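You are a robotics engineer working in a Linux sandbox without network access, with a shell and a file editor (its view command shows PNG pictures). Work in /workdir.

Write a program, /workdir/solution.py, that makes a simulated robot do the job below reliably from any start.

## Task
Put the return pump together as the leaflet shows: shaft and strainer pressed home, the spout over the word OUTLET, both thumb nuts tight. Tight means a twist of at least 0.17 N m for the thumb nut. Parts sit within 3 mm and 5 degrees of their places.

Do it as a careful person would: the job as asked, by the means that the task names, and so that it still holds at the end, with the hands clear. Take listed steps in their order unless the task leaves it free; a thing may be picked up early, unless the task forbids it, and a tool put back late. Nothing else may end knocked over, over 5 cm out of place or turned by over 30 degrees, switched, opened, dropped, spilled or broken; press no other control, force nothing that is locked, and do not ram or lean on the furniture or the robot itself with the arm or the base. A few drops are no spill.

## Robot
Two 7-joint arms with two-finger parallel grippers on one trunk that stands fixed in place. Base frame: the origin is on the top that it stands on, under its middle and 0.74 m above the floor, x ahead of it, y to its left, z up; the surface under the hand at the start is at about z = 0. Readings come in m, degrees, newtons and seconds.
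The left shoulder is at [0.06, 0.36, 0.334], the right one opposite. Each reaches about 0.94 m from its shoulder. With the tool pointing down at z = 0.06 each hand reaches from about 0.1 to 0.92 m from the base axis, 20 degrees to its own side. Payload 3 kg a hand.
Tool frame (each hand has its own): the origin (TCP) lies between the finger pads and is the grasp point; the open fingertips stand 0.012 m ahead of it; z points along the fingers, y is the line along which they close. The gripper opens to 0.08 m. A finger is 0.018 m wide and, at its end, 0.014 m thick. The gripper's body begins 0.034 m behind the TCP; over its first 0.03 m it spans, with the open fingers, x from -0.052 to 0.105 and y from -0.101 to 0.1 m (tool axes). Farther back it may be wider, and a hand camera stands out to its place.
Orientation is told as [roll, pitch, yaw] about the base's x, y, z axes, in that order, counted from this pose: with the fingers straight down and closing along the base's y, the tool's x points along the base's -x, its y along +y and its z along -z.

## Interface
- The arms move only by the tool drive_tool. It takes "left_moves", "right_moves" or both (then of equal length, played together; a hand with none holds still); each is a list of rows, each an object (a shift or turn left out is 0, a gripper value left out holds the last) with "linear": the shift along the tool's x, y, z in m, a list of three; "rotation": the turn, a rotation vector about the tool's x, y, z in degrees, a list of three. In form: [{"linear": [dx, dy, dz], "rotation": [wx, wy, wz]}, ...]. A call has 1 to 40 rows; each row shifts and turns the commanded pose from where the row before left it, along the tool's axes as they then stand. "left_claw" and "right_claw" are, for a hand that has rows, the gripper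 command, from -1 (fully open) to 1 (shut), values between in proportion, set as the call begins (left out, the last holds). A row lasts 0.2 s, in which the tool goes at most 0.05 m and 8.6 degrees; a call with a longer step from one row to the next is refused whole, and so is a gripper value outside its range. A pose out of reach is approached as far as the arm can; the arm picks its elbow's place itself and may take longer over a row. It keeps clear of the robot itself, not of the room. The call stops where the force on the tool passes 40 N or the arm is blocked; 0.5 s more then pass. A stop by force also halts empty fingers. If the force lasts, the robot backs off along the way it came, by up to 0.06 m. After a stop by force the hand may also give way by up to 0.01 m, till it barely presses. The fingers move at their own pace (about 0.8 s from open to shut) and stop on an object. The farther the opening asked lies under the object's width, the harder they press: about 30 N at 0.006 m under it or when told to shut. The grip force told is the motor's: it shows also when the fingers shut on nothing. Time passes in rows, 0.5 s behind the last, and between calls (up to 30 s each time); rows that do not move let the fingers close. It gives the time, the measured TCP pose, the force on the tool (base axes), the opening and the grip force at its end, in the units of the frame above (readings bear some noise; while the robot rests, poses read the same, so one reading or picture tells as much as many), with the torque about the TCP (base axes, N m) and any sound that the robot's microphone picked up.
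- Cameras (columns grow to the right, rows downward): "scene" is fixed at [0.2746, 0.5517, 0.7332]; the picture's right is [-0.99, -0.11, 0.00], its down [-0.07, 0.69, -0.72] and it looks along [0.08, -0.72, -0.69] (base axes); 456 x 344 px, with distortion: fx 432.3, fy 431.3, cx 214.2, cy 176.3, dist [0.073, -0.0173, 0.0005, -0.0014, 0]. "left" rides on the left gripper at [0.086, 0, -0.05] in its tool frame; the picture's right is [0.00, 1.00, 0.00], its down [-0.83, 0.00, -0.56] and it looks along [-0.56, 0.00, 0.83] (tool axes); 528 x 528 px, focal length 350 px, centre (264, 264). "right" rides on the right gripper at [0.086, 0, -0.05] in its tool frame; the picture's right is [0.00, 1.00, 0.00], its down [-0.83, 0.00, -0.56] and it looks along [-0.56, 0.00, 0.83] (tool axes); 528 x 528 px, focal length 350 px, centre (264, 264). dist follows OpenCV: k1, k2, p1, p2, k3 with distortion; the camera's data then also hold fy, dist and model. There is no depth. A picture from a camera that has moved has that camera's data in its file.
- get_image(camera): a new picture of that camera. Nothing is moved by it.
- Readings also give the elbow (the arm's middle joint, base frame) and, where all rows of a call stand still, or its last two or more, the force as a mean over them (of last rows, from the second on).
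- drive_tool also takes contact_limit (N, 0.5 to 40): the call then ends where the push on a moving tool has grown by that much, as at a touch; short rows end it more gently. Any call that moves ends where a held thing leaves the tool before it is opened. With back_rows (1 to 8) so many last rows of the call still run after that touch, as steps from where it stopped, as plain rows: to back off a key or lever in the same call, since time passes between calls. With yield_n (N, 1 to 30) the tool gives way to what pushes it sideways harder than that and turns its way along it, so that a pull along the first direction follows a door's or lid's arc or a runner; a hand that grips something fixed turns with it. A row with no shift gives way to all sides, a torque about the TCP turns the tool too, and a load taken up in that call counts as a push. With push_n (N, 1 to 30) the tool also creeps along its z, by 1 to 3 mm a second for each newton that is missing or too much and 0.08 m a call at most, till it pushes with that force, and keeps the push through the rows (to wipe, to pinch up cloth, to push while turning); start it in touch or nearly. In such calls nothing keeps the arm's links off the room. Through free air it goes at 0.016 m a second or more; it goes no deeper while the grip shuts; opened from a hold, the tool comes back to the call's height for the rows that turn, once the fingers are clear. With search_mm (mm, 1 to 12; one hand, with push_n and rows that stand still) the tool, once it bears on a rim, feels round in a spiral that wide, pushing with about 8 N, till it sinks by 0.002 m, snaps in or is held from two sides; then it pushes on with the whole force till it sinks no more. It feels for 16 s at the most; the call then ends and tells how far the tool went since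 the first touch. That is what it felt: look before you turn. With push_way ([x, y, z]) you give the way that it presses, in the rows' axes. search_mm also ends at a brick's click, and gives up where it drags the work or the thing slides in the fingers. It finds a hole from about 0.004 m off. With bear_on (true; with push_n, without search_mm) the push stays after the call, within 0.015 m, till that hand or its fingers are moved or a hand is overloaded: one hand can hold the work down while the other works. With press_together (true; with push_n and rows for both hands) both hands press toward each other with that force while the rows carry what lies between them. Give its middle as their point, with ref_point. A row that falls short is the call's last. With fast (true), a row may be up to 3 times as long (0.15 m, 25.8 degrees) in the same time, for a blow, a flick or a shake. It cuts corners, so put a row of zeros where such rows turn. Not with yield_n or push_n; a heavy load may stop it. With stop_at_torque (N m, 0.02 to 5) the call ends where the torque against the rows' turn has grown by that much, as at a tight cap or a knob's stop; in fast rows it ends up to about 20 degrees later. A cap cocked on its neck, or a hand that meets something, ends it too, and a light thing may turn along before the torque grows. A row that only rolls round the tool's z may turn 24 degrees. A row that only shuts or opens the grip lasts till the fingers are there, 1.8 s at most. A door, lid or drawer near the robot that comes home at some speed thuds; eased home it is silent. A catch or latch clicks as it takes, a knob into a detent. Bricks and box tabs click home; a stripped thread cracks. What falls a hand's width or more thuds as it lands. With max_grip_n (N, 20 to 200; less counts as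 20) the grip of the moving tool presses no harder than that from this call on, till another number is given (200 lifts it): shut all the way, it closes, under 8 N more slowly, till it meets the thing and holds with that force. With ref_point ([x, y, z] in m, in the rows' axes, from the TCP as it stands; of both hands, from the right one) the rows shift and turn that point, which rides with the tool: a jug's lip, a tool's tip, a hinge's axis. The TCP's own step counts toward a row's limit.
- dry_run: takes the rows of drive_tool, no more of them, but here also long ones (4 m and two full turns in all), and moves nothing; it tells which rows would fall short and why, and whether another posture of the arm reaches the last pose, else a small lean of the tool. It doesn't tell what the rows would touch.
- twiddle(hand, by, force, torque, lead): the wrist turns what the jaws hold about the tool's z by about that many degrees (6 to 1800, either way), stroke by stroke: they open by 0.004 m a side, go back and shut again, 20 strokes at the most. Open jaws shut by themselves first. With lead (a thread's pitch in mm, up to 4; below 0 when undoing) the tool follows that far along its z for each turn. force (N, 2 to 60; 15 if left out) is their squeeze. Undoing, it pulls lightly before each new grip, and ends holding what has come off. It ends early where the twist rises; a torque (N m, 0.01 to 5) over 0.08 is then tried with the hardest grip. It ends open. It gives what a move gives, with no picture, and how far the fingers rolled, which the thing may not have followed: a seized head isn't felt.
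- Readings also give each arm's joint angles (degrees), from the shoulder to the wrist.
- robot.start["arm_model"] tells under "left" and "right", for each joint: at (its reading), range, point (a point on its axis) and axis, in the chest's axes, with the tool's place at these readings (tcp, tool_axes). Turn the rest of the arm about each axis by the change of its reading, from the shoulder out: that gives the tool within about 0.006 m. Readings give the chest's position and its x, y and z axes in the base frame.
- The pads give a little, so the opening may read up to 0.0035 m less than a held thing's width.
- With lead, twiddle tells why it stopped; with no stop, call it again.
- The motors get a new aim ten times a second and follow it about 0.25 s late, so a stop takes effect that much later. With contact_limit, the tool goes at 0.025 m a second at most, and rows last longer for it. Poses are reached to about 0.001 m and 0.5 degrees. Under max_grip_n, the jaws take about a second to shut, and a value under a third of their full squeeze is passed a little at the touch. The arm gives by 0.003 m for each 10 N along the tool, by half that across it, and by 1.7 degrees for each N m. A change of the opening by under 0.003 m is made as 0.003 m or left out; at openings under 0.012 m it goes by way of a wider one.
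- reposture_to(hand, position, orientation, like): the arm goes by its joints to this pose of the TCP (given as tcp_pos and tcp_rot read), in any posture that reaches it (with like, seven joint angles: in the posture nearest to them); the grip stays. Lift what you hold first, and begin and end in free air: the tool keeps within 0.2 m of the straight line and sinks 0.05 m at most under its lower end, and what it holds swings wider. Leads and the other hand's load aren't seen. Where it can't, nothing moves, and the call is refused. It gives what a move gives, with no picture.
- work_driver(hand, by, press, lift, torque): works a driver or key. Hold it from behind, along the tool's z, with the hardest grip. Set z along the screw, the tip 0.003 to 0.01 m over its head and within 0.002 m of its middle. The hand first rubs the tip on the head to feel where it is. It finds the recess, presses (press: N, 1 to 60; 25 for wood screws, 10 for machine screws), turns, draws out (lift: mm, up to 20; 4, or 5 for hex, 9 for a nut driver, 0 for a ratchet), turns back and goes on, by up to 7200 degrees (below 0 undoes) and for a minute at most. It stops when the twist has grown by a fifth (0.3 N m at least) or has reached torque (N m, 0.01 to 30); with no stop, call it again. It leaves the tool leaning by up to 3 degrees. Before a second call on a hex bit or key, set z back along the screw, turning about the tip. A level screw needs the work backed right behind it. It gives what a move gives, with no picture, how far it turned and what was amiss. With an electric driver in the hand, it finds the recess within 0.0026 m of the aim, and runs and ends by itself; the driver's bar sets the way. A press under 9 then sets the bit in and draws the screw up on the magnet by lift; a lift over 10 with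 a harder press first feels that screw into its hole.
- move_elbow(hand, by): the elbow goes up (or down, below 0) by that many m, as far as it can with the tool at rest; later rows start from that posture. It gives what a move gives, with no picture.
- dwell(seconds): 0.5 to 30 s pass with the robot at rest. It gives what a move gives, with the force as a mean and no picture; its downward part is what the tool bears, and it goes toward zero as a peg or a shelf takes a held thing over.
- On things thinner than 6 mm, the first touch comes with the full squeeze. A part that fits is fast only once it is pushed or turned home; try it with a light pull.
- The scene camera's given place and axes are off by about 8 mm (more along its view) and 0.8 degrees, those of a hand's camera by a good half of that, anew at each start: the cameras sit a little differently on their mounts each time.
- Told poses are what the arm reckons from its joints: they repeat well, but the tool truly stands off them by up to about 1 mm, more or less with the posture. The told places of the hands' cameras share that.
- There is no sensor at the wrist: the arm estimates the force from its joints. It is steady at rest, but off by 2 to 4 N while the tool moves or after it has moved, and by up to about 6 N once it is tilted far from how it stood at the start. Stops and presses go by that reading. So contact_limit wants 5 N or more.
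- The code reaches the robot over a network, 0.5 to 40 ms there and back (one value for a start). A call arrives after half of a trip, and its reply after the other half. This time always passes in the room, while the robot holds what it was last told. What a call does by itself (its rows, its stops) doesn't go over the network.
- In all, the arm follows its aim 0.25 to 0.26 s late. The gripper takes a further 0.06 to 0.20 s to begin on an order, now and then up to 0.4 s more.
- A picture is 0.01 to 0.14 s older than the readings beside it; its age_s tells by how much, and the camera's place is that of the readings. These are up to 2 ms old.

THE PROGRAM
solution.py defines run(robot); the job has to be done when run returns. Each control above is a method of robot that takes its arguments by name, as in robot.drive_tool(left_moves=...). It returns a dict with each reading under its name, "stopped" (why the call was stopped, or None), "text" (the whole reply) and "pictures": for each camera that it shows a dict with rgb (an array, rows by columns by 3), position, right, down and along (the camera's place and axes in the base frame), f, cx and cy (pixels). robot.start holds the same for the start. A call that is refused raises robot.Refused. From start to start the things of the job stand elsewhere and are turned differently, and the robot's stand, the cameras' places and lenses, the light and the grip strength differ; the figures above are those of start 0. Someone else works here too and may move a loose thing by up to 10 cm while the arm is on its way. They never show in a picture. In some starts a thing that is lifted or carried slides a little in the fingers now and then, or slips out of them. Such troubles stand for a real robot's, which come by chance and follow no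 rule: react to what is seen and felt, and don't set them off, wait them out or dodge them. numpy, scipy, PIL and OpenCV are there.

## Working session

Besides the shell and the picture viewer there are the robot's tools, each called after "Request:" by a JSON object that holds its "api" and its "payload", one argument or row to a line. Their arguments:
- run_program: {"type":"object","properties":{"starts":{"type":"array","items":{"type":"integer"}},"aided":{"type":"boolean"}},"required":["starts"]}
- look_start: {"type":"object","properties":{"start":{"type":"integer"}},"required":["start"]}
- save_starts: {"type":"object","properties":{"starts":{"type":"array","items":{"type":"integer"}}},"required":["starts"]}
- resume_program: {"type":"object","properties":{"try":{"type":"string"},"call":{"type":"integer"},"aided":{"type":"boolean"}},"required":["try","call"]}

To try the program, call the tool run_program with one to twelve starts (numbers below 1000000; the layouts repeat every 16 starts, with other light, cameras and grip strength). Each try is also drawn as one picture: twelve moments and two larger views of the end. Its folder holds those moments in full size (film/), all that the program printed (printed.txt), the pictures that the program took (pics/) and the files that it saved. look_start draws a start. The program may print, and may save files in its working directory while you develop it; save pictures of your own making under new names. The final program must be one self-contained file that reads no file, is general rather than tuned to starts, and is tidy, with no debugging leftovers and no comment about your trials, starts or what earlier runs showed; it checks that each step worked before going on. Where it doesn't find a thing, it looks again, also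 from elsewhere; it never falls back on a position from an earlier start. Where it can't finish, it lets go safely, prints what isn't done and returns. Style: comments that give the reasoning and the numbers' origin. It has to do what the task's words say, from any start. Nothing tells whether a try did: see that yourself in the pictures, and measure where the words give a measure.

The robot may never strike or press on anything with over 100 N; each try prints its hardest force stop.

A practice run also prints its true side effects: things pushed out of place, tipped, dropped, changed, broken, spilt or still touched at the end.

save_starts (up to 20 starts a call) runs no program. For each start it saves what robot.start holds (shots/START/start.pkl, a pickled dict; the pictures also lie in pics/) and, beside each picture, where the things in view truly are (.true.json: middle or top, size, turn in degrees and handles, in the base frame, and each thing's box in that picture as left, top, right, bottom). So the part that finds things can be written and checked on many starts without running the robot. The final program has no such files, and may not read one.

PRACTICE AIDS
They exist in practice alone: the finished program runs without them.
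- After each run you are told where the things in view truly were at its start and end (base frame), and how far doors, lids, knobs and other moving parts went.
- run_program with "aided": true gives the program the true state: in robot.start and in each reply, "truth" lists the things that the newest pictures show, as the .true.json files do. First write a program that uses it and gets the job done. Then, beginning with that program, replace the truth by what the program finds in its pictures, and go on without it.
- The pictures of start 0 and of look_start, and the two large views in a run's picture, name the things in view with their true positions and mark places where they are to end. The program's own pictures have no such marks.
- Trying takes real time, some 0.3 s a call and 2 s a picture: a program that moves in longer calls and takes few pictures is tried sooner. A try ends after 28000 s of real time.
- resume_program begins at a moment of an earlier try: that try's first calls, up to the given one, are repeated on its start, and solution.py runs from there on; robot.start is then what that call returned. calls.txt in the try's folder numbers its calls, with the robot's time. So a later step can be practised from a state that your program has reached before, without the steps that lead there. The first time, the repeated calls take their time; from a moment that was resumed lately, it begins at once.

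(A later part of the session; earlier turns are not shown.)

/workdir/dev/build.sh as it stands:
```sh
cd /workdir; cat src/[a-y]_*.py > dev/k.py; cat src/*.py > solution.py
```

```bash
cd /workdir; sed -n 1860,2313p solution.py
```

```text
        return best.hand is not None

    def put_aside(self, part):
        """Lay the part in the hand on a free place."""
        places = self.free_places(part, self.tool(self.carried.hand)[:3, 3], 4)
        self.carried.is_relay = True
        # If it has slid up between the fingers, they meet the bench first and it is let go from just above.
        for level, (lean, _) in itertools.product((0, 12), part.rests):
            rests = [rest for place in places for yaw in range(0, 360, 30)
                     for rest in part.spun(part.resting(place, yaw, lean, level))]
            if self.replan(part, rests, HOPELESS):
                return self.set_down(part, self.carried)
        raise Trouble("there is no place to put it down")

    def lower_anywhere(self, part):
        """The last resort for a part that cannot be carried off: straight down until it rests on something."""
        hand = self.carried.hand
        self.line(hand, shifted(self.tool(hand), -EZ * self.tool(hand)[2, 3]), step=3 * MM, contact_limit=TOUCH)
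        self.let_go(part, self.carried)

    def recover(self, part):
        """After trouble both hands go up into free air; a part that is still held gets a new target."""
        plan = self.carried
        if plan and not self.holds(plan.hand):
            part.last_seen = self.tool(plan.hand)[:3, 3]
            self.carried, self.load[plan.hand] = None, NO_LOAD
        for hand in HANDS:
            self.withdraw(hand, [part.name])
        if self.carried:
            plan.troubles += 1
            seats = part.seats(self.body.where)
            if plan.is_relay or plan.troubles > 2 or not self.replan(part, seats, HOPELESS):
                self.put_aside(part)


# ------------------------------------------------------------------ fitting a part to the pump
FIRM = 32.0  # N; push fits take up to 25 N, and the robot stops at 40 N
SIDEWAYS_GIVE = 0.15 * MM  # per N, as the arm itself gives across the tool


class Fitter(Carrier):
    def __init__(self, robot):
        super().__init__(robot)
        self.pump = None  # the body's pose, as the working hand's camera has it

    def over_seat(self, part, plan, level):
        """The tool pose that has the held part on its seat's axis, with its lower end at a level."""
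        spin = self.body.where[:3, :3].T @ plan.target[:3, :3]
        return self.pump @ part.seat(level) @ pose(axes=spin) @ plan.held

    def level(self, plan):
        return (inverse(self.pump) @ self.tool(plan.hand) @ inverse(plan.held))[2, 3]

    def seen_in_hand(self, part, plan, views):
        """Between flat pads a part can only slide along them and swing about their closing line."""
        tool = self.tool(plan.hand)
        shape = part.shape.among(self.assembly(), plan.held @ inverse(tool) @ self.pump, by_tone=False)
        slides = grid((-0.012, -0.012), (0.012, 0.012), MM).reshape(-1, 3)[:, [0, 2, 1]] @ tool[:3, :3].T
        swing_step = np.degrees(1.5 * MM / length(part.shape.corners - plan.held[:3, 3]).max())
        swings = np.arange(-round(22 / swing_step), round(22 / swing_step) + 1) * swing_step
        guesses = [tool @ pose(axes=turn(EY, swing)) @ inverse(plan.held) for swing in swings]
        small = [view.coarse(max(1, int(0.9 * MM / view.pixel_size(tool[:3, 3])))) for view in views]
        masks = [view.free(within=length(view.eye[:3, 3] - tool[:3, 3]) + 0.02) for view in small]
        scores = np.array([match(shape, guess, small, masks, slides)[0] for guess in guesses])
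        # It most likely lies as it was taken, so a change has to show clearly.
        scores -= 6 * length(slides) + np.abs(swings[:, None]) / 300
        swing, slide = np.unravel_index(scores.argmax(), scores.shape)
        guesses = [tool @ inverse(plan.held), shifted(guesses[swing], slides[slide])]
        spread = [1.5 * MM, 0.5 * MM, 1.5 * MM, 0.7, 2, 0.7]
        if part is self.cover:
            # It is held by its round intake, which may also roll between the pads.
            guesses += [guess @ pose(axes=turn(EZ, roll)) for guess in guesses for roll in (-10, -5, 5, 10)]
            spread[3] = spread[5] = 2
        if part is self.ring:
            # So may the ring's round wall, which tips the far side up or down.
            across = plan.held[:3, 1]
            wall = across * (across @ plan.held[:3, 3])
            guesses += [guess @ pose(wall, turn(np.cross(EZ, across), roll)) @ pose(-wall)
                        for guess in guesses for roll in (-24, -16, -8, 8, 16, 24)]
            spread = [2.5 * MM, 1 * MM, 2.5 * MM, 4, 4, 4]
        kept, *others = [rated_fit(shape, guess, views, spread, axes=tool[:3, :3]) for guess in guesses]
        moved = plainest(others)
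        return moved if moved[1] > kept[1] + 0.06 else kept

    def side_view(self, part, plan):
        """A hand's own camera sees a swing about its closing line end on; the other one can see it from the side."""
        where, across = self.tool(plan.hand) @ inverse(plan.held), heading(self.tool(plan.hand)[:3, 1])
        azimuths = [across + side + skew for side in (0, 180) for skew in (-50, -35, -15, 15, 35, 50)]
        for distance in (0.22, 0.28, 0.35):
            directions = [way for way in itertools.product(azimuths, (15, 30)) if self.in_sight(where[:3, 3], *way)]
            view = self.look(where[:3, 3], distance, directions, [other(plan.hand)])
            if view:
                self.make_way(plan.hand, where[:3, 3])
                body = self.seen_body([view], [apply(where, part.shape.corners)])
                view.told = self.pump @ inverse(body) @ view.told
                return [view]
        return []

    def take_aim(self, part, plan, from_aside):
        """Part and pump are seen in the same pictures, so that the errors of arm and camera drop out."""
        hand = plan.hand
        views = [self.picture(hand)]
        self.check_hold(plan)
        self.pump = self.seen_body(views, [apply(self.tool(hand) @ inverse(plan.held), part.shape.corners)])
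        where, score = self.seen_in_hand(part, plan, views)
        # In one picture alone a part that has swung looks much like one that has slid, the thin shaft most of all.
        shift, swing = apart(where @ plan.held, self.tool(hand))
        doubtful = part is self.shaft or shift > 3 * MM or swing > 4
        if from_aside or doubtful or score < PLAIN:
            views += self.side_view(part, plan)
            where, score = self.seen_in_hand(part, plan, views)
        if score > 0.4 and (len(views) > 1 or from_aside or not doubtful):
            plan.held = inverse(where) @ self.tool(hand)
        if self.hand_room(self.over_seat(part, plan, part.released), self.gap(hand) + 0.006, [part.name]) < -MM:
            plan.troubles += 2
            raise Trouble("it has slid too far in the fingers")

    def feel_down(self, part, plan, level, aside=0.0):
        """Lower a part towards a level, until it touches something."""
        self.line(plan.hand, shifted(self.over_seat(part, plan, level), aside),
                  step=1.5 * MM, contact_limit=TOUCH, rest=3)

    def raise_to(self, plan, level):
        if self.level(plan) < level - MM:
            self.glide(plan.hand, shifted(self.tool(plan.hand), EZ * (level - self.level(plan))), step=3 * MM)

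    def enter(self, part, plan, aside):
        """Lower a part this far beside its aim until it is in or stands on a rim; gives the force reading before."""
        hand, above = plan.hand, part.meets + 4 * MM
        self.raise_to(plan, above)
        self.line(hand, shifted(self.over_seat(part, plan, self.level(plan)), aside), step=3 * MM, contact_limit=TOUCH)
        self.feel_down(part, plan, above, aside)
        free = self.force(hand)
        if self.level(plan) < above + 2 * MM:
            # Friction in its joints keeps the arm up to 1 mm beside the commanded way; that is steered against.
            drift = (self.tool(hand) - self.commanded(hand))[:3, 3] * (1, 1, 0)
            self.line(hand, shifted(self.commanded(hand), -drift))
            self.feel_down(part, plan, part.entered - 2 * MM * (part is not self.ring), aside - drift)
            if part is not self.ring:
                # The impeller rubs on the shaft from the start.
                self.push(plan, free, part.entered, lambda _: 26 if part is self.impeller else TOUCH)
        return free

    def gauge(self, nut, plan):
        """A nut goes only 2 mm onto its stud unturned, too little to go by a picture: its rim feels the stud's top."""
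        self.enter(nut, plan, self.tool(plan.hand)[:3, 1] * (3.5 * MM, 3.5 * MM, 0))
        if nut.meets - 2.3 * MM < self.level(plan) < nut.meets + 4 * MM:
            self.pump = shifted(self.pump, EZ * (self.level(plan) - nut.meets))

    def feel_in(self, part, plan, tries):
        """Try the aim, then the likeliest places round it; gives the force reading in free air once the part is in."""
        hand, places = plan.hand, grid((-4 * MM,) * 2, (4 * MM,) * 2, 0.25 * MM).reshape(-1, 3)
        sight = unit((self.tool(hand) @ CAMERA_ON_TOOL)[:3, 2] * (1, 1, 0))
        doubt = length(places) - 0.3 * np.abs(places @ sight)  # a picture tells least along its line of sight
        for _ in range(tries):
            aside = places[doubt.argmin()]
            free = self.enter(part, plan, aside)
            # The ring is let go above the impeller, a little higher if the finger inside it touches that first.
            if self.level(plan) < part.entered + 12 * MM * (part is self.ring):
                return free
            # The chamfers catch a part from about 1 mm off, and just beyond that they push it towards the hole.
            touched = (self.tool(hand) - self.over_seat(part, plan, self.level(plan)))[:3, 3] * (1, 1, 0)
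            doubt[(length(places - touched) < 1.4 * MM) | (length(places - aside) < 0.6 * MM)] = np.inf
            nudge = (self.force(hand) - free) * (1, 1, 0)
            doubt -= 0.15 * places @ nudge / max(length(nudge), 4)
        return None

    def push(self, plan, free, level, limit):
        """Push down in strides, giving way sideways, to a level, a snap or a force that depends on the friction."""
        hand, snaps, friction = plan.hand, self.sounds.count("snap"), 0.0
        for _ in range(60):
            force, left = self.force(hand) - free, self.level(plan) - level
            if left > 6 * MM:
                friction = force[2]
            if left < 0 or force[2] > min(FIRM, limit(friction)):
                return
            if self.sounds.count("snap") > snaps and limit(friction) >= FIRM:
                return
            sideways = force * (1, 1, 0)
            give = unit(sideways) * np.clip(length(sideways) - 2, 0, 6) * SIDEWAYS_GIVE
            # The arm gives by 1 mm for every 4 to 5 N, so a stride that meets a stop adds that much force.
            stride = np.clip(min(left - 8 * MM, (38 - force[2]) / 5 * MM), MM, 5 * MM)
            self.line(hand, shifted(self.commanded(hand), give - EZ * stride), step=MM, rest=3)

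    def press(self, part, plan, free, friction=0.0):
        """Bring a part that has entered right home: until it snaps in, or the force rises over its friction."""
        if part.snaps:
            self.push(plan, free, part.seated - 6 * MM, lambda _: FIRM)
            return self.sounds[-1:] == ["snap"]
        # The impeller stops just short of the floor of its well: forced against that, it unseats the shaft.
        level = part.released - 2 * MM * (part is not self.impeller)
        self.push(plan, free, level, lambda rubbing: max(rubbing, friction) + 5)
        return self.level(plan) < part.released + 2 * MM

    def mount(self, part, plan):
        """Put the part in the hand on its seat and let go; False if it is on, but still has to be pressed home."""
        hand, hover = plan.hand, max(part.meets, COLLAR_TOP * MM) + 12 * MM
        self.carry(part, plan)
        self.pump = self.body.where
        self.line(hand, self.over_seat(part, plan, hover), step=4 * MM, contact_limit=TOUCH)
        for from_aside, tries in ((False, 3), (True, 7)):
            self.take_aim(part, plan, from_aside)
            if part in self.nuts:
                self.gauge(part, plan)
            free = self.feel_in(part, plan, 1 if part is self.ring else tries)
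            home = free is not None and (part is self.ring or self.press(part, plan, free))
            if free is not None and not home and part is self.shaft and part.has_fallen:
                # Its ends look alike, but only one of them catches.
                self.raise_to(plan, hover)
                plan.held, plan.is_relay = end_for_end(SHAFT, pose()) @ plan.held, True
                raise Trouble("it does not snap in, and is to be turned end for end")
            # Pulled off again, the impeller would take the shaft with it.
            if home or (free is not None and (part.snaps or part is self.impeller)):
                self.let_go(part, plan)
                return home
            self.raise_to(plan, hover)
        self.setbacks.append((hand, plan.target @ plan.held))
        raise Trouble("it does not go onto its seat")

    def confirm(self, part, hand, level, play=2.5 * MM):
        """See that a part sits on its seat, at most this play above a level; in doubt, from two more sides."""
        guess, views = part.seat(level), [self.picture(hand)]
        spread = [1.5 * MM, 1.5 * MM, 2 * MM, 2, 2, 2 * (not part.is_round)]
        for azimuths in (range(0, 180, 30), range(180, 360, 30), None):
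            where, score = self.seen_on_pump(part, views, guess, spread)
            shift = length(apply(where, part.shape.middle) - apply(guess, part.shape.middle))
            straight = angle_between(where[:3, 2], EZ) < 5
            if score > SEATED and shift < 2.5 * MM and where[2, 3] < level + play and straight:
                part.placed = True
                return self.note(part, self.body.where @ guess)
            if azimuths:
                view = self.look(apply(self.body.where @ guess, part.shape.corners[-1] * EZ), 0.17,
                                 itertools.product(azimuths, (40, 55)))
                views += [view] if view else []
        self.note(part, None)
        raise Trouble("it does not show on its seat")

    def next_step(self, part):
        """Do whatever brings a part nearer to its seat from where it is now."""
        level = part.released if part in self.nuts else part.seated
        if self.carried and self.carried.is_relay:
            self.set_down(part, self.carried)
        elif self.carried:
            hand = self.carried.hand
            if self.mount(part, self.carried):
                # Rubbing on the shaft, the impeller may have slid up in the fingers and stopped short.
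                self.confirm(part, hand, level, 1.5 * MM if part is self.impeller else 2.5 * MM)
            else:
                self.spot_on_seat(part, [self.picture(hand)])
        elif part.where is None:
            self.find(part)
        elif self.is_started(part):
            hand = self.push_home(part)
            if part.snaps and self.sounds[-1:] != ["snap"]:
                raise Trouble("it does not snap in")
            self.confirm(part, hand, level)
        else:
            plan = self.reach(part)
            if plan:
                self.take(part, plan)

    def push_home(self, part):
        """Press on top of a part that stands on its seat, with the fingertips; gives the hand."""
        top = part.shape.corners[:, 2].max() - MM * (part is self.impeller)  # its disc is felt 1 mm under its hub
        plans = [Plan(0, hand, grip(top + TIPS[0, 2], 0, spin)) for hand in HANDS for spin in range(0, 360, 45)]
        ways = [[shifted(part.where @ plan.held, EZ * STAND_OFF), self.body.where @ part.seat(part.seated) @ plan.held]
                for plan in plans]
        plan, way = min(zip(plans, ways), key=lambda pair: self.best_posture(pair[0].hand, pair[1])[0])
        hand, plan.target = plan.hand, part.where
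        self.go(hand, way)
        if part.snaps or part is self.impeller:
            # On the impeller the fingers bear on its upper disc, and leave room for its hub between them.
            self.glide(hand, way[0], opening=0.0 if part.snaps else 0.022)
            self.pump = self.seen_body([self.picture(hand)])
            self.feel_down(part, plan, self.level(plan) - STAND_OFF + 5 * MM)
            free = self.force(hand)
            self.feel_down(part, plan, part.seated)
            self.press(part, plan, free, friction=FIRM)  # the way left is too short to measure the friction
            self.glide(hand, way[0], step=0.01)
        self.fingers(hand, OPEN)
        return hand

    def fit_part(self, part):
        troubles, shaken, self.sounds = 0, False, []
        for _ in range(40):
            try:
                if shaken:
                    self.recover(part)
                shaken = False
                self.next_step(part)
            except Trouble as trouble:
                print(f"{part.name}: {trouble}")
                troubles, shaken = troubles + 1, True
            if part.placed or troubles > 10:
                break
        if not part.placed:
            raise Trouble(f"the {part.name} could not be fitted")


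# ------------------------------------------------------------------ the thumb nuts
PITCH = 1.0 * MM  # from how far a nut sinks with each turn
# The fingers close across the line of the studs; rolled further than this they would meet the cover's intake.
SWING = 50
TIGHT = 0.17  # N m, as the task asks
HEAD_OPENING = 0.036


class Screwer(Fitter):
    def reach_nut(self, nut):
        """Bring open fingers down round a nut's head; gives the hand and its pose in the middle of a stroke."""
        options = []
        for hand, spin in itertools.product(HANDS, (0, 180)):
            held = grip(32 * MM, 0, spin)
            rolls = [nut.where @ held @ pose(axes=turn(EZ, roll)) for roll in (-SWING, 0, SWING, 0)]
            way = [shifted(rolls[-1], EZ * STAND_OFF)] + rolls
            options.append((self.best_posture(hand, way)[0] + 2 * self.misses(hand, way[-1]), hand, held, way))
        _, hand, held, way = min(options, key=lambda option: option[0])
        self.setbacks.append((hand, way[-1]))  # until the work on the nut is done
        self.go(hand, way)
        if not self.in_reach(hand, way[0], way[-1], *way[1:]):
            raise Trouble("the arm cannot roll there")
        self.glide(hand, way[0], opening=HEAD_OPENING)
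        tool = self.seen_body([self.picture(hand)]) @ inverse(self.body.where) @ nut.where @ held
        self.line(hand, shifted(tool, EZ * STAND_OFF), tool, step=4 * MM, contact_limit=TOUCH + 3)
        if apart(self.tool(hand), tool)[0] > 3 * MM:
            raise Trouble("the fingers met something beside it")
        return hand, tool

    def leave_nut(self, nut, hand, middle):
        self.glide(hand, middle)
        self.withdraw(hand, [nut.name], rise=STAND_OFF)
        self.setbacks.pop()

    def grip_nut(self, hand, middle):
        """Roll back with open fingers, and shut them for the next stroke."""
        self.glide(hand, middle @ pose(axes=turn(EZ, -SWING)))
        self.fingers(hand, 0)
        if not 0.02 < self.gap(hand) < 0.027:
            raise Trouble("it is not between the fingers")

    def roll(self, hand, degrees, step, **options):
        count = int(np.ceil(degrees / step))
        return self.drive(hand, [{"linear": [0, 0, 0], "rotation": [0, 0, degrees / count]}] * count, **options)

    def run_down(self, nut):
        """Spin a nut down its stud to just above the cover, which one nut alone would tip on its seal."""
        hand, middle = self.reach_nut(nut)
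        level, sinking = (inverse(self.body.where) @ nut.where)[2, 3], PITCH * 2 * SWING / 360
        for _ in range(round((level - nut.seated - 0.6 * MM) / sinking)):
            self.grip_nut(hand, middle)
            # A free nut stays well under this torque, even with the errors of a reading in motion.
            stopped = self.roll(hand, 2 * SWING, 20, stop_at_torque=0.4)["stopped"]
            self.fingers(hand, HEAD_OPENING)
            if not stopped:
                level, middle = level - sinking, shifted(middle, -EZ * sinking)
                self.note(nut, self.body.where @ nut.seat(level))
        self.leave_nut(nut, hand, middle)
        where, score = self.seen_on_pump(nut, [self.picture(hand)], nut.seat(level), [MM, MM, 2 * MM, 2, 2, 0])
        if score > PLAIN and where[2, 3] > nut.seated + 2.5 * MM:
            self.note(nut, self.body.where @ nut.seat(where[2, 3]))
            raise Trouble("it has not run down its stud")

    def felt_stroke(self, hand):
        """Roll through a stroke in small steps, and give the twist after each."""
        twists = []
        for _ in range(2 * SWING // 10):
            if self.roll(hand, 10, 5)["stopped"]:
                raise Trouble("the fingers met something beside it")
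            twists.append(-self.tool(hand)[:3, 2] @ self.now[hand + "_torque"])
        return np.sort(twists)

    def tighten(self, nut):
        """Turn a nut finger tight: until the pads slip round its head, which limits the twist to about 0.4 N m."""
        hand, middle = self.reach_nut(nut)
        self.glide(hand, middle @ pose(axes=turn(EZ, -SWING)))
        idle = np.median(self.felt_stroke(hand))  # what joint friction alone reads in this posture
        hard_strokes = 0
        for _ in range(9):
            self.grip_nut(hand, middle)
            # Single readings scatter by 0.1 N m, so the three highest of a stroke count, and in two strokes.
            hard_strokes += self.felt_stroke(hand)[-3:].mean() - idle > TIGHT + 0.05
            self.fingers(hand, HEAD_OPENING)
            if hard_strokes == 2:
                self.note(nut, self.body.where @ nut.seat(nut.seated))
                return self.leave_nut(nut, hand, middle)
        raise Trouble("it does not come tight")

    def work_nut(self, work, nut):
        """Try some work on a nut up to three times, letting go in between; False if it never went through."""
        for _ in range(3):
            try:
                work(nut)
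                return True
            except Trouble as trouble:
                print(f"{nut.name}: {trouble}")
                self.hands_off()
        return False

    def hands_off(self):
        for hand in HANDS:
            if self.tool(hand)[2, 3] < 0.15 and not len(self.load[hand]):
                self.fingers(hand, max(self.gap(hand), HEAD_OPENING))
                self.withdraw(hand, rise=STAND_OFF)


# ------------------------------------------------------------------ the whole job
class Assembler(Screwer):
    def __init__(self, robot):
        super().__init__(robot)
        self.tight = []

    def assemble(self):
        self.look_round()
        self.fit_part(self.shaft)
        self.fit_part(self.impeller)
        if self.sounds[-1:] == ["pop"]:
            self.push_home(self.shaft)  # the impeller has pulled it out of its catch
        self.fit_part(self.ring)
        self.fit_part(self.cover)
        for nut in self.nuts:
            self.fit_part(nut)
            self.work_nut(self.run_down, nut)
        # The cover rocks on its seal, so the nut that was tightened first is tried again after the other.
        for nut in self.nuts[::-1] + self.nuts[1:]:
            if self.work_nut(self.tighten, nut):
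                self.tight.append(nut)
        self.fit_part(self.strainer)

    def stand_back(self):
        """Put down what is still held, and take both hands away from the work."""
        if self.carried:
            part = next(part for part in self.parts if not part.placed)
            try:
                self.put_aside(part)
            except Trouble:
                if self.carried:
                    self.lower_anywhere(part)
        for hand in HANDS:
            self.withdraw(hand, rise=0.03)

    def left_undone(self):
        return ([f"{part.name} not fitted" for part in self.parts if not part.placed]
                + [f"{nut.name} not tight" for nut in self.nuts if nut not in self.tight])


def run(robot):
    assembler = Assembler(robot)
    for work in (assembler.assemble, assembler.stand_back):
        try:
            work()
        except Exception as trouble:  # whatever stops the work, the hands are still to let go and stand back
            print(f"Stopped: {trouble}")
    undone = assembler.left_undone()
    print("Not done: " + ", ".join(undone) if undone else "The pump is assembled.")
```

```bash
cd /workdir; sh dev/build.sh; cp solution.py keep/clean3.py; python -m pyflakes solution.py 2>&1 | head; python -c "import ast;ast.parse(open('solution.py').read());print('ok')"; grep -n "truth\|open(\|pickle" solution.py
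```

```text
python3.13: No module named pyflakes
ok
```

Request:
{"api": "run_program", "payload": {
  "starts": [100,101,102,103,104,105,106,107,108,109,110,111],
  "aided": false
}}

```text
start 100: the program ran to its end; ended at 1358 s after 911 calls; force stops 0; side effects: none; picture: runs/061_start100/film.png
truly, at the start (base frame, m): impeller middle [0.221, 0.069, 0.033], turned -158.0 degrees; orange seal ring middle [0.128, 0.135, 0.021], turned -83.0 degrees; blue pump cover middle [0.144, -0.094, 0.021], turned 12.0 degrees; ceramic shaft middle [0.117, 0.227, 0.051], turned -83.0 degrees; thumb nut middle [0.203, -0.211, 0.013], turned 101.0 degrees; thumb nut middle [0.216, -0.279, 0.013], turned 35.0 degrees; intake strainer middle [0.35, -0.423, 0.018], turned 14.0 degrees; leaflet middle [0.65, -0.04, 0.133], turned -82.0 degrees
truly, at the end (base frame, m): impeller middle [0.29, -0.12, 0.074], turned 125.0 degrees; blue pump cover middle [0.274, -0.121, 0.109], turned -90.0 degrees; ceramic shaft middle [0.29, -0.12, 0.071], turned -15.0 degrees; thumb nut middle [0.29, -0.074, 0.111], turned -18.0 degrees; thumb nut middle [0.29, -0.166, 0.111], turned -120.0 degrees; intake strainer middle [0.29, -0.121, 0.138], turned 30.0 degrees; leaflet middle [0.65, -0.04, 0.133], turned -82.0 degrees; pump parts holder middle [0.124, 0.17, 0.014], turned -83.0 degrees
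first thumb nut: the left hand did not arrive: stopped in row 5 (left hand): the held thing left the tool; the commanded pose is now the measured one
first thumb nut: the fingers did not get hold of it
The pump is assembled.

start 101: the program ran to its end; ended at 1206 s after 812 calls; force stops 0; side effects: none; picture: runs/061_start101/film.png
truly, at the start (base frame, m): impeller middle [0.353, 0.256, 0.033], turned 103.0 degrees; orange seal ring middle [0.215, 0.32, 0.021], turned -85.0 degrees; blue pump cover middle [0.437, -0.024, 0.021], turned -79.0 degrees; ceramic shaft middle [0.207, 0.413, 0.051], turned -85.0 degrees; thumb nut middle [0.168, 0.04, 0.013], turned 136.0 degrees; thumb nut middle [0.36, -0.229, 0.013], turned 160.0 degrees; intake strainer middle [0.281, -0.266, 0.018], turned 120.0 degrees; leaflet middle [0.62, -0.053, 0.133], turned -93.0 degrees
truly, at the end (base frame, m): blue pump cover middle [0.274, 0.03, 0.109], turned -90.0 degrees; thumb nut middle [0.29, 0.076, 0.111], turned 67.0 degrees; thumb nut middle [0.29, -0.016, 0.111], turned 178.0 degrees; intake strainer middle [0.29, 0.03, 0.138], turned 30.0 degrees; leaflet middle [0.62, -0.053, 0.133], turned -93.0 degrees; pump parts holder middle [0.212, 0.354, 0.014], turned -85.0 degrees
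The pump is assembled.

start 102: the program ran to its end; ended at 2112 s after 1183 calls; force stops 0; side effects: none; picture: runs/061_start102/film.png
truly, at the start (base frame, m): impeller middle [0.341, 0.344, 0.033], turned 67.0 degrees; orange seal ring middle [0.109, 0.509, 0.021], turned -74.0 degrees; blue pump cover middle [0.215, -0.058, 0.021], turned 116.0 degrees; ceramic shaft middle [0.084, 0.599, 0.051], turned -74.0 degrees; thumb nut middle [0.368, 0.276, 0.013], turned 126.0 degrees; thumb nut middle [0.339, 0.104, 0.013], turned -36.0 degrees; intake strainer middle [0.109, -0.053, 0.018], turned 175.0 degrees; leaflet middle [0.552, 0.276, 0.133], turned -92.0 degrees
truly, at the end (base frame, m): impeller middle [0.239, 0.23, 0.073], turned 100.0 degrees; orange seal ring middle [0.24, 0.231, 0.086], turned -180.0 degrees; blue pump cover middle [0.224, 0.229, 0.109], turned -91.0 degrees; thumb nut middle [0.368, 0.276, 0.013], turned 126.0 degrees; thumb nut middle [0.105, 0.276, 0.011], turned 16.0 degrees; intake strainer middle [0.109, -0.053, 0.018], turned 175.0 degrees; leaflet middle [0.552, 0.276, 0.133], turned -92.0 degrees; pump parts holder middle [0.1, 0.54, 0.014], turned -74.0 degrees
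first thumb nut: it has slid too far in the fingers
first thumb nut: it does not show on its seat
first thumb nut: no grip on it is in reach
first thumb nut: no grip on it is in reach
first thumb nut: no grip on it is in reach
first thumb nut: no grip on it is in reach
first thumb nut: no grip on it is in reach
first thumb nut: no grip on it is in reach
first thumb nut: no grip on it is in reach
first thumb nut: no grip on it is in reach
first thumb nut: no grip on it is in reach
Stopped: the first thumb nut could not be fitted
Not done: first thumb nut not fitted, second thumb nut not fitted, strainer not fitted, first thumb nut not tight, second thumb nut not tight

start 103: the program ran to its end; ended at 1305 s after 899 calls; force stops 0; side effects: none; picture: runs/061_start103/film.png
truly, at the start (base frame, m): impeller middle [0.28, 0.238, 0.033], turned 44.0 degrees; orange seal ring middle [0.373, 0.315, 0.021], turned -104.0 degrees; blue pump cover middle [0.19, -0.033, 0.021], turned -95.0 degrees; ceramic shaft middle [0.396, 0.405, 0.051], turned -104.0 degrees; thumb nut middle [0.25, -0.134, 0.013], turned 48.0 degrees; thumb nut middle [0.162, 0.083, 0.013], turned 65.0 degrees; intake strainer middle [0.28, -0.051, 0.018], turned -111.0 degrees; leaflet middle [0.518, 0.004, 0.133], turned -73.0 degrees; pump parts holder middle [0.382, 0.349, 0.014], turned -104.0 degrees
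truly, at the end (base frame, m): blue pump cover middle [0.273, 0.08, 0.109], turned -91.0 degrees; thumb nut middle [0.29, 0.126, 0.111], turned 86.0 degrees; thumb nut middle [0.29, 0.034, 0.111], turned -164.0 degrees; intake strainer middle [0.29, 0.079, 0.138], turned -103.0 degrees; leaflet middle [0.518, 0.004, 0.133], turned -73.0 degrees; pump parts holder middle [0.382, 0.349, 0.014], turned -104.0 degrees
The pump is assembled.

start 104: the program ran to its end; ended at 1223 s after 837 calls; force stops 0; side effects: none; picture: runs/061_start104/film.png
truly, at the start (base frame, m): impeller middle [0.072, 0.196, 0.033], turned -87.0 degrees; orange seal ring middle [0.184, 0.201, 0.021], turned -75.0 degrees; blue pump cover middle [0.342, -0.436, 0.021], turned -163.0 degrees; thumb nut middle [0.158, -0.215, 0.013], turned 54.0 degrees; thumb nut middle [0.355, -0.187, 0.013], turned 105.0 degrees; intake strainer middle [0.338, -0.129, 0.018], turned -6.0 degrees; leaflet middle [0.553, -0.038, 0.133], turned -70.0 degrees
truly, at the end (base frame, m): blue pump cover middle [0.275, -0.021, 0.109], turned -90.0 degrees; thumb nut middle [0.29, 0.026, 0.111], turned -34.0 degrees; thumb nut middle [0.29, -0.066, 0.111], turned -154.0 degrees; intake strainer middle [0.291, -0.021, 0.138], turned -151.0 degrees; leaflet middle [0.553, -0.038, 0.133], turned -70.0 degrees; pump parts holder middle [0.176, 0.235, 0.014], turned -75.0 degrees
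first thumb nut: the left hand did not arrive: stopped in row 4 (left hand): the held thing left the tool; the commanded pose is now the measured one
first thumb nut: the left hand did not arrive: stopped in row 5 (left hand): the held thing left the tool; the commanded pose is now the measured one
The pump is assembled.

start 105: the program ran to its end; ended at 1509 s after 975 calls; force stops 0; side effects: none; picture: runs/061_start105/film.png
truly, at the start (base frame, m): impeller middle [0.118, -0.134, 0.033], turned 90.0 degrees; orange seal ring middle [0.166, 0.077, 0.021], turned -77.0 degrees; blue pump cover middle [0.287, -0.634, 0.021], turned -84.0 degrees; ceramic shaft middle [0.144, 0.168, 0.051], turned -77.0 degrees; thumb nut middle [0.423, -0.126, 0.013], turned -90.0 degrees; thumb nut middle [0.24, -0.372, 0.013], turned -4.0 degrees; intake strainer middle [0.372, -0.494, 0.018], turned 12.0 degrees; leaflet middle [0.653, -0.169, 0.133], turned -100.0 degrees
truly, at the end (base frame, m): impeller middle [0.29, -0.22, 0.074], turned -171.0 degrees; blue pump cover middle [0.274, -0.219, 0.109], turned -90.0 degrees; ceramic shaft middle [0.29, -0.22, 0.071], turned -47.0 degrees; thumb nut middle [0.29, -0.266, 0.111], turned -127.0 degrees; thumb nut middle [0.29, -0.174, 0.111], turned 85.0 degrees; intake strainer middle [0.291, -0.219, 0.138], turned 30.0 degrees; leaflet middle [0.653, -0.169, 0.133], turned -100.0 degrees; pump parts holder middle [0.157, 0.111, 0.014], turned -77.0 degrees
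The pump is assembled.

start 106: the program ran to its end; ended at 1234 s after 836 calls; force stops 0; side effects: none; picture: runs/061_start106/film.png
truly, at the start (base frame, m): impeller middle [0.13, 0.189, 0.033], turned -171.0 degrees; orange seal ring middle [0.268, 0.167, 0.021], turned -70.0 degrees; blue pump cover middle [0.362, -0.246, 0.021], turned 170.0 degrees; ceramic shaft middle [0.236, 0.254, 0.051], turned -70.0 degrees; thumb nut middle [0.235, -0.33, 0.013], turned 140.0 degrees; thumb nut middle [0.256, -0.389, 0.013], turned -138.0 degrees; intake strainer middle [0.237, -0.255, 0.018], turned 132.0 degrees; leaflet middle [0.563, 0.057, 0.133], turned -81.0 degrees
truly, at the end (base frame, m): blue pump cover middle [0.275, -0.02, 0.109], turned -90.0 degrees; thumb nut middle [0.29, -0.066, 0.111], turned -173.0 degrees; thumb nut middle [0.29, 0.026, 0.111], turned 34.0 degrees; intake strainer middle [0.291, -0.02, 0.138], turned 15.0 degrees; leaflet middle [0.563, 0.057, 0.133], turned -81.0 degrees; pump parts holder middle [0.256, 0.199, 0.014], turned -70.0 degrees
The pump is assembled.

start 107: the program ran to its end; ended at 1476 s after 998 calls; force stops 0; side effects: none; picture: runs/061_start107/film.png
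truly, at the start (base frame, m): impeller middle [0.468, -0.223, 0.033], turned -6.0 degrees; orange seal ring middle [0.246, 0.218, 0.021], turned -79.0 degrees; blue pump cover middle [0.063, -0.153, 0.021], turned 85.0 degrees; thumb nut middle [0.206, -0.078, 0.013], turned -158.0 degrees; intake strainer middle [0.23, -0.519, 0.018], turned 178.0 degrees; leaflet middle [0.642, -0.2, 0.133], turned -94.0 degrees
truly, at the end (base frame, m): impeller middle [0.29, -0.12, 0.074], turned -36.0 degrees; blue pump cover middle [0.275, -0.121, 0.109], turned -90.0 degrees; ceramic shaft middle [0.29, -0.12, 0.071], turned -19.0 degrees; thumb nut middle [0.29, -0.074, 0.111], turned -68.0 degrees; thumb nut middle [0.29, -0.166, 0.111], turned -95.0 degrees; intake strainer middle [0.291, -0.121, 0.138], turned 19.0 degrees; leaflet middle [0.642, -0.2, 0.133], turned -94.0 degrees; pump parts holder middle [0.239, 0.252, 0.014], turned -79.0 degrees
impeller: the left hand did not arrive: stopped in row 5 (left hand): the held thing left the tool; the commanded pose is now the measured one
first thumb nut: the right arm did not arrive: stopped (right hand): the held thing left the tool; the commanded pose is now the measured one
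The pump is assembled.

start 108: the program ran to its end; ended at 1267 s after 874 calls; force stops 0; side effects: none; picture: runs/061_start108/film.png
truly, at the start (base frame, m): impeller middle [0.121, 0.223, 0.033], turned 70.0 degrees; orange seal ring middle [0.256, 0.188, 0.021], turned -124.0 degrees; blue pump cover middle [0.236, -0.506, 0.021], turned -141.0 degrees; ceramic shaft middle [0.308, 0.265, 0.051], turned -124.0 degrees; thumb nut middle [0.176, 0.056, 0.013], turned 164.0 degrees; thumb nut middle [0.279, -0.16, 0.013], turned -127.0 degrees; intake strainer middle [0.125, -0.114, 0.018], turned -16.0 degrees; leaflet middle [0.557, 0.056, 0.133], turned -111.0 degrees
truly, at the end (base frame, m): blue pump cover middle [0.275, -0.02, 0.109], turned -90.0 degrees; thumb nut middle [0.29, -0.066, 0.111], turned -150.0 degrees; thumb nut middle [0.29, 0.026, 0.111], turned 87.0 degrees; intake strainer middle [0.291, -0.02, 0.138], turned 21.0 degrees; leaflet middle [0.557, 0.056, 0.133], turned -111.0 degrees; pump parts holder middle [0.275, 0.217, 0.014], turned -124.0 degrees
The pump is assembled.

start 109: the program ran to its end; ended at 1470 s after 972 calls; force stops 0; side effects: none; picture: runs/061_start109/film.png
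truly, at the start (base frame, m): impeller middle [0.258, 0.355, 0.033], turned 124.0 degrees; orange seal ring middle [0.184, 0.492, 0.021], turned -129.0 degrees; blue pump cover middle [0.251, -0.29, 0.021], turned -99.0 degrees; ceramic shaft middle [0.242, 0.565, 0.051], turned -129.0 degrees; thumb nut middle [0.415, 0.064, 0.013], turned 104.0 degrees; thumb nut middle [0.097, 0.125, 0.013], turned 43.0 degrees; intake strainer middle [0.375, -0.112, 0.018], turned 34.0 degrees; leaflet middle [0.591, 0.268, 0.133], turned -97.0 degrees
truly, at the end (base frame, m): orange seal ring middle [0.289, 0.18, 0.086], turned 55.0 degrees; blue pump cover middle [0.275, 0.18, 0.109], turned -90.0 degrees; thumb nut middle [0.29, 0.226, 0.111], turned 57.0 degrees; thumb nut middle [0.29, 0.134, 0.111], turned 138.0 degrees; intake strainer middle [0.291, 0.18, 0.138], turned -31.0 degrees; leaflet middle [0.562, 0.387, 0.133], turned -99.0 degrees; pump parts holder middle [0.206, 0.518, 0.014], turned -129.0 degrees
cover: the left hand did not arrive: stopped in row 11 (left hand): the held thing left the tool; the commanded pose is now the measured one
second thumb nut: the right arm did not arrive: None
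second thumb nut: the right hand did not arrive: stopped in row 4 (right hand): the held thing left the tool; the commanded pose is now the measured one
The pump is assembled.

start 110: the program ran to its end; ended at 1291 s after 880 calls; force stops 1, the hardest at 40 N; side effects: none; picture: runs/061_start110/film.png
truly, at the start (base frame, m): impeller middle [0.215, -0.104, 0.033], turned -82.0 degrees; orange seal ring middle [0.216, 0.179, 0.021], turned -57.0 degrees; blue pump cover middle [0.394, -0.188, 0.021], turned 44.0 degrees; ceramic shaft middle [0.166, 0.257, 0.051], turned -57.0 degrees; thumb nut middle [0.397, -0.052, 0.013], turned -42.0 degrees; thumb nut middle [0.131, -0.234, 0.013], turned -83.0 degrees; intake strainer middle [0.266, -0.349, 0.018], turned -121.0 degrees; leaflet middle [0.608, -0.141, 0.133], turned -92.0 degrees
truly, at the end (base frame, m): blue pump cover middle [0.274, -0.02, 0.109], turned -90.0 degrees; thumb nut middle [0.29, -0.066, 0.111], turned -140.0 degrees; thumb nut middle [0.29, 0.026, 0.111], turned 72.0 degrees; intake strainer middle [0.29, -0.02, 0.138], turned 21.0 degrees; pump parts holder middle [0.197, 0.209, 0.014], turned -57.0 degrees; leaflet middle [0.608, -0.141, 0.133], turned -92.0 degrees
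first thumb nut: the left hand did not arrive: stopped in row 8 (left hand): the held thing left the tool; the commanded pose is now the measured one
The pump is assembled.

start 111: the program ran to its end; ended at 1444 s after 977 calls; force stops 0; side effects: none; picture: runs/061_start111/film.png
truly, at the start (base frame, m): impeller middle [0.108, 0.229, 0.033], turned 89.0 degrees; orange seal ring middle [0.33, 0.409, 0.021], turned -111.0 degrees; blue pump cover middle [0.408, 0.198, 0.021], turned -141.0 degrees; ceramic shaft middle [0.363, 0.496, 0.051], turned -111.0 degrees; thumb nut middle [0.25, -0.091, 0.013], turned 24.0 degrees; thumb nut middle [0.142, 0.134, 0.013], turned 65.0 degrees; intake strainer middle [0.371, -0.389, 0.018], turned 16.0 degrees; leaflet middle [0.65, 0.101, 0.133], turned -101.0 degrees; pump parts holder middle [0.342, 0.442, 0.014], turned -111.0 degrees
truly, at the end (base frame, m): orange seal ring middle [0.289, 0.08, 0.086], turned -150.0 degrees; blue pump cover middle [0.275, 0.08, 0.109], turned -90.0 degrees; thumb nut middle [0.29, 0.034, 0.111], turned -125.0 degrees; thumb nut middle [0.29, 0.126, 0.111], turned 82.0 degrees; intake strainer middle [0.291, 0.08, 0.138], turned -142.0 degrees; leaflet middle [0.65, 0.101, 0.133], turned -101.0 degrees; pump parts holder middle [0.342, 0.442, 0.014], turned -111.0 degrees
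impeller: the right arm did not arrive: None
strainer: the right hand did not arrive: stopped in row 6 (right hand): the held thing left the tool; the commanded pose is now the measured one
strainer: the right hand did not arrive: stopped in row 9 (right hand): the held thing left the tool; the commanded pose is now the measured one
The pump is assembled.
```

View /workdir/runs/061_start102/film.png

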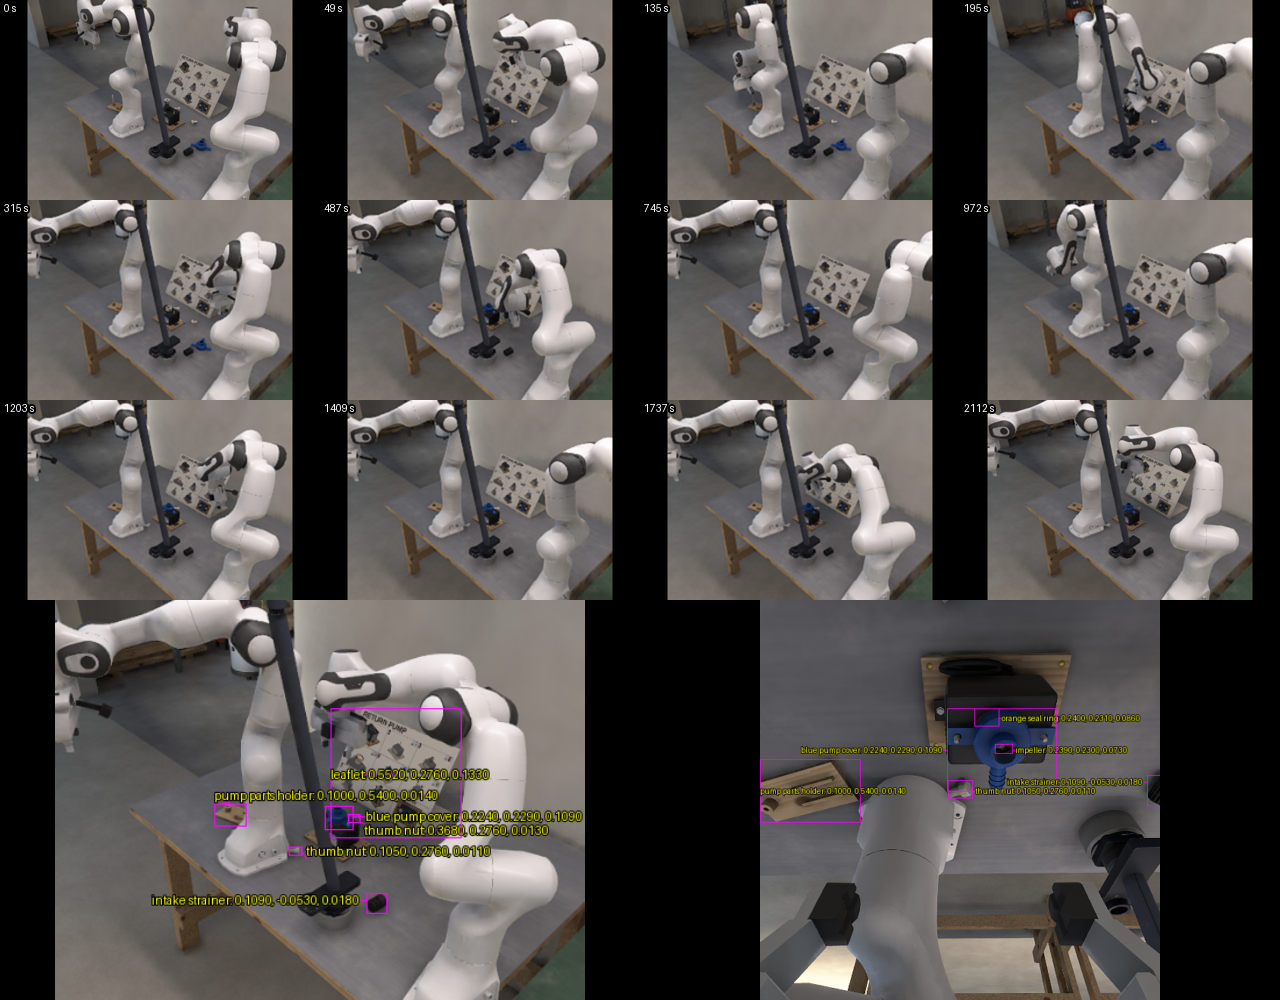

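View /workdir/runs/061_start109/film.png

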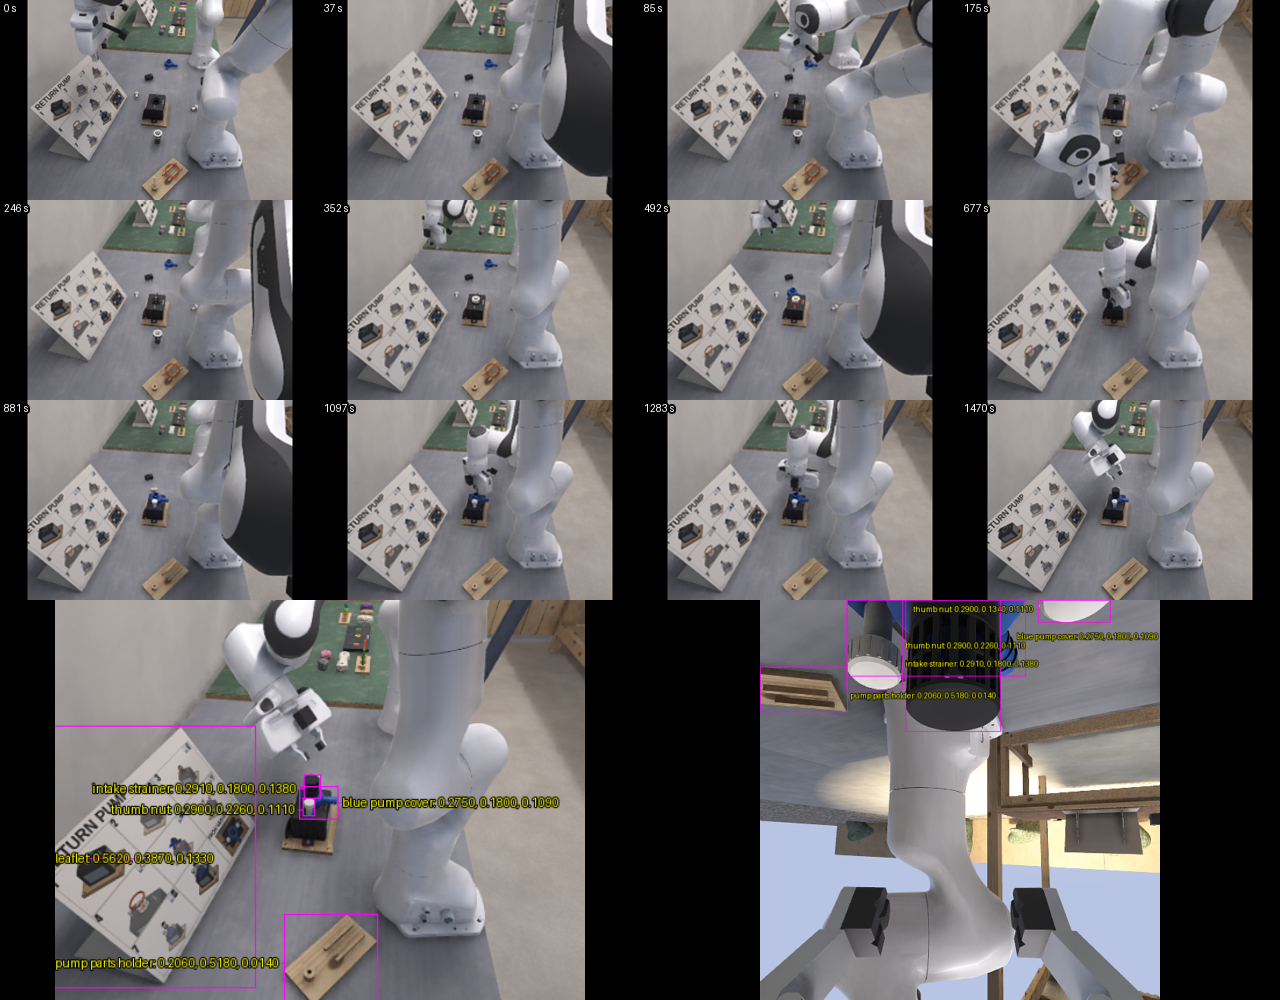

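```bash
cd /workdir; ls runs/061_start102 runs/061_start102/film; ls runs/061_start102/pics | wc -l; head -5 runs/061_start102/calls.txt | cut -c1-300; cat runs/061_start109/printed.txt
```

```text
runs/061_start102:
calls.txt
film
film.png
pics
printed.txt
solution.py

runs/061_start102/film:
00_0s.png
01_49s.png
02_135s.png
03_195s.png
04_315s.png
05_487s.png
06_745s.png
07_972s.png
08_1203s.png
09_1409s.png
10_1737s.png
11_2112s.png
320
1 1.0 s drive_tool
2 1.9 s drive_tool
3 4.0 s reposture_to
4 6.7 s reposture_to
5 8.9 s reposture_to
cover: the left hand did not arrive: stopped in row 11 (left hand): the held thing left the tool; the commanded pose is now the measured one
second thumb nut: the right arm did not arrive: None
second thumb nut: the right hand did not arrive: stopped in row 4 (right hand): the held thing left the tool; the commanded pose is now the measured one
The pump is assembled.
```

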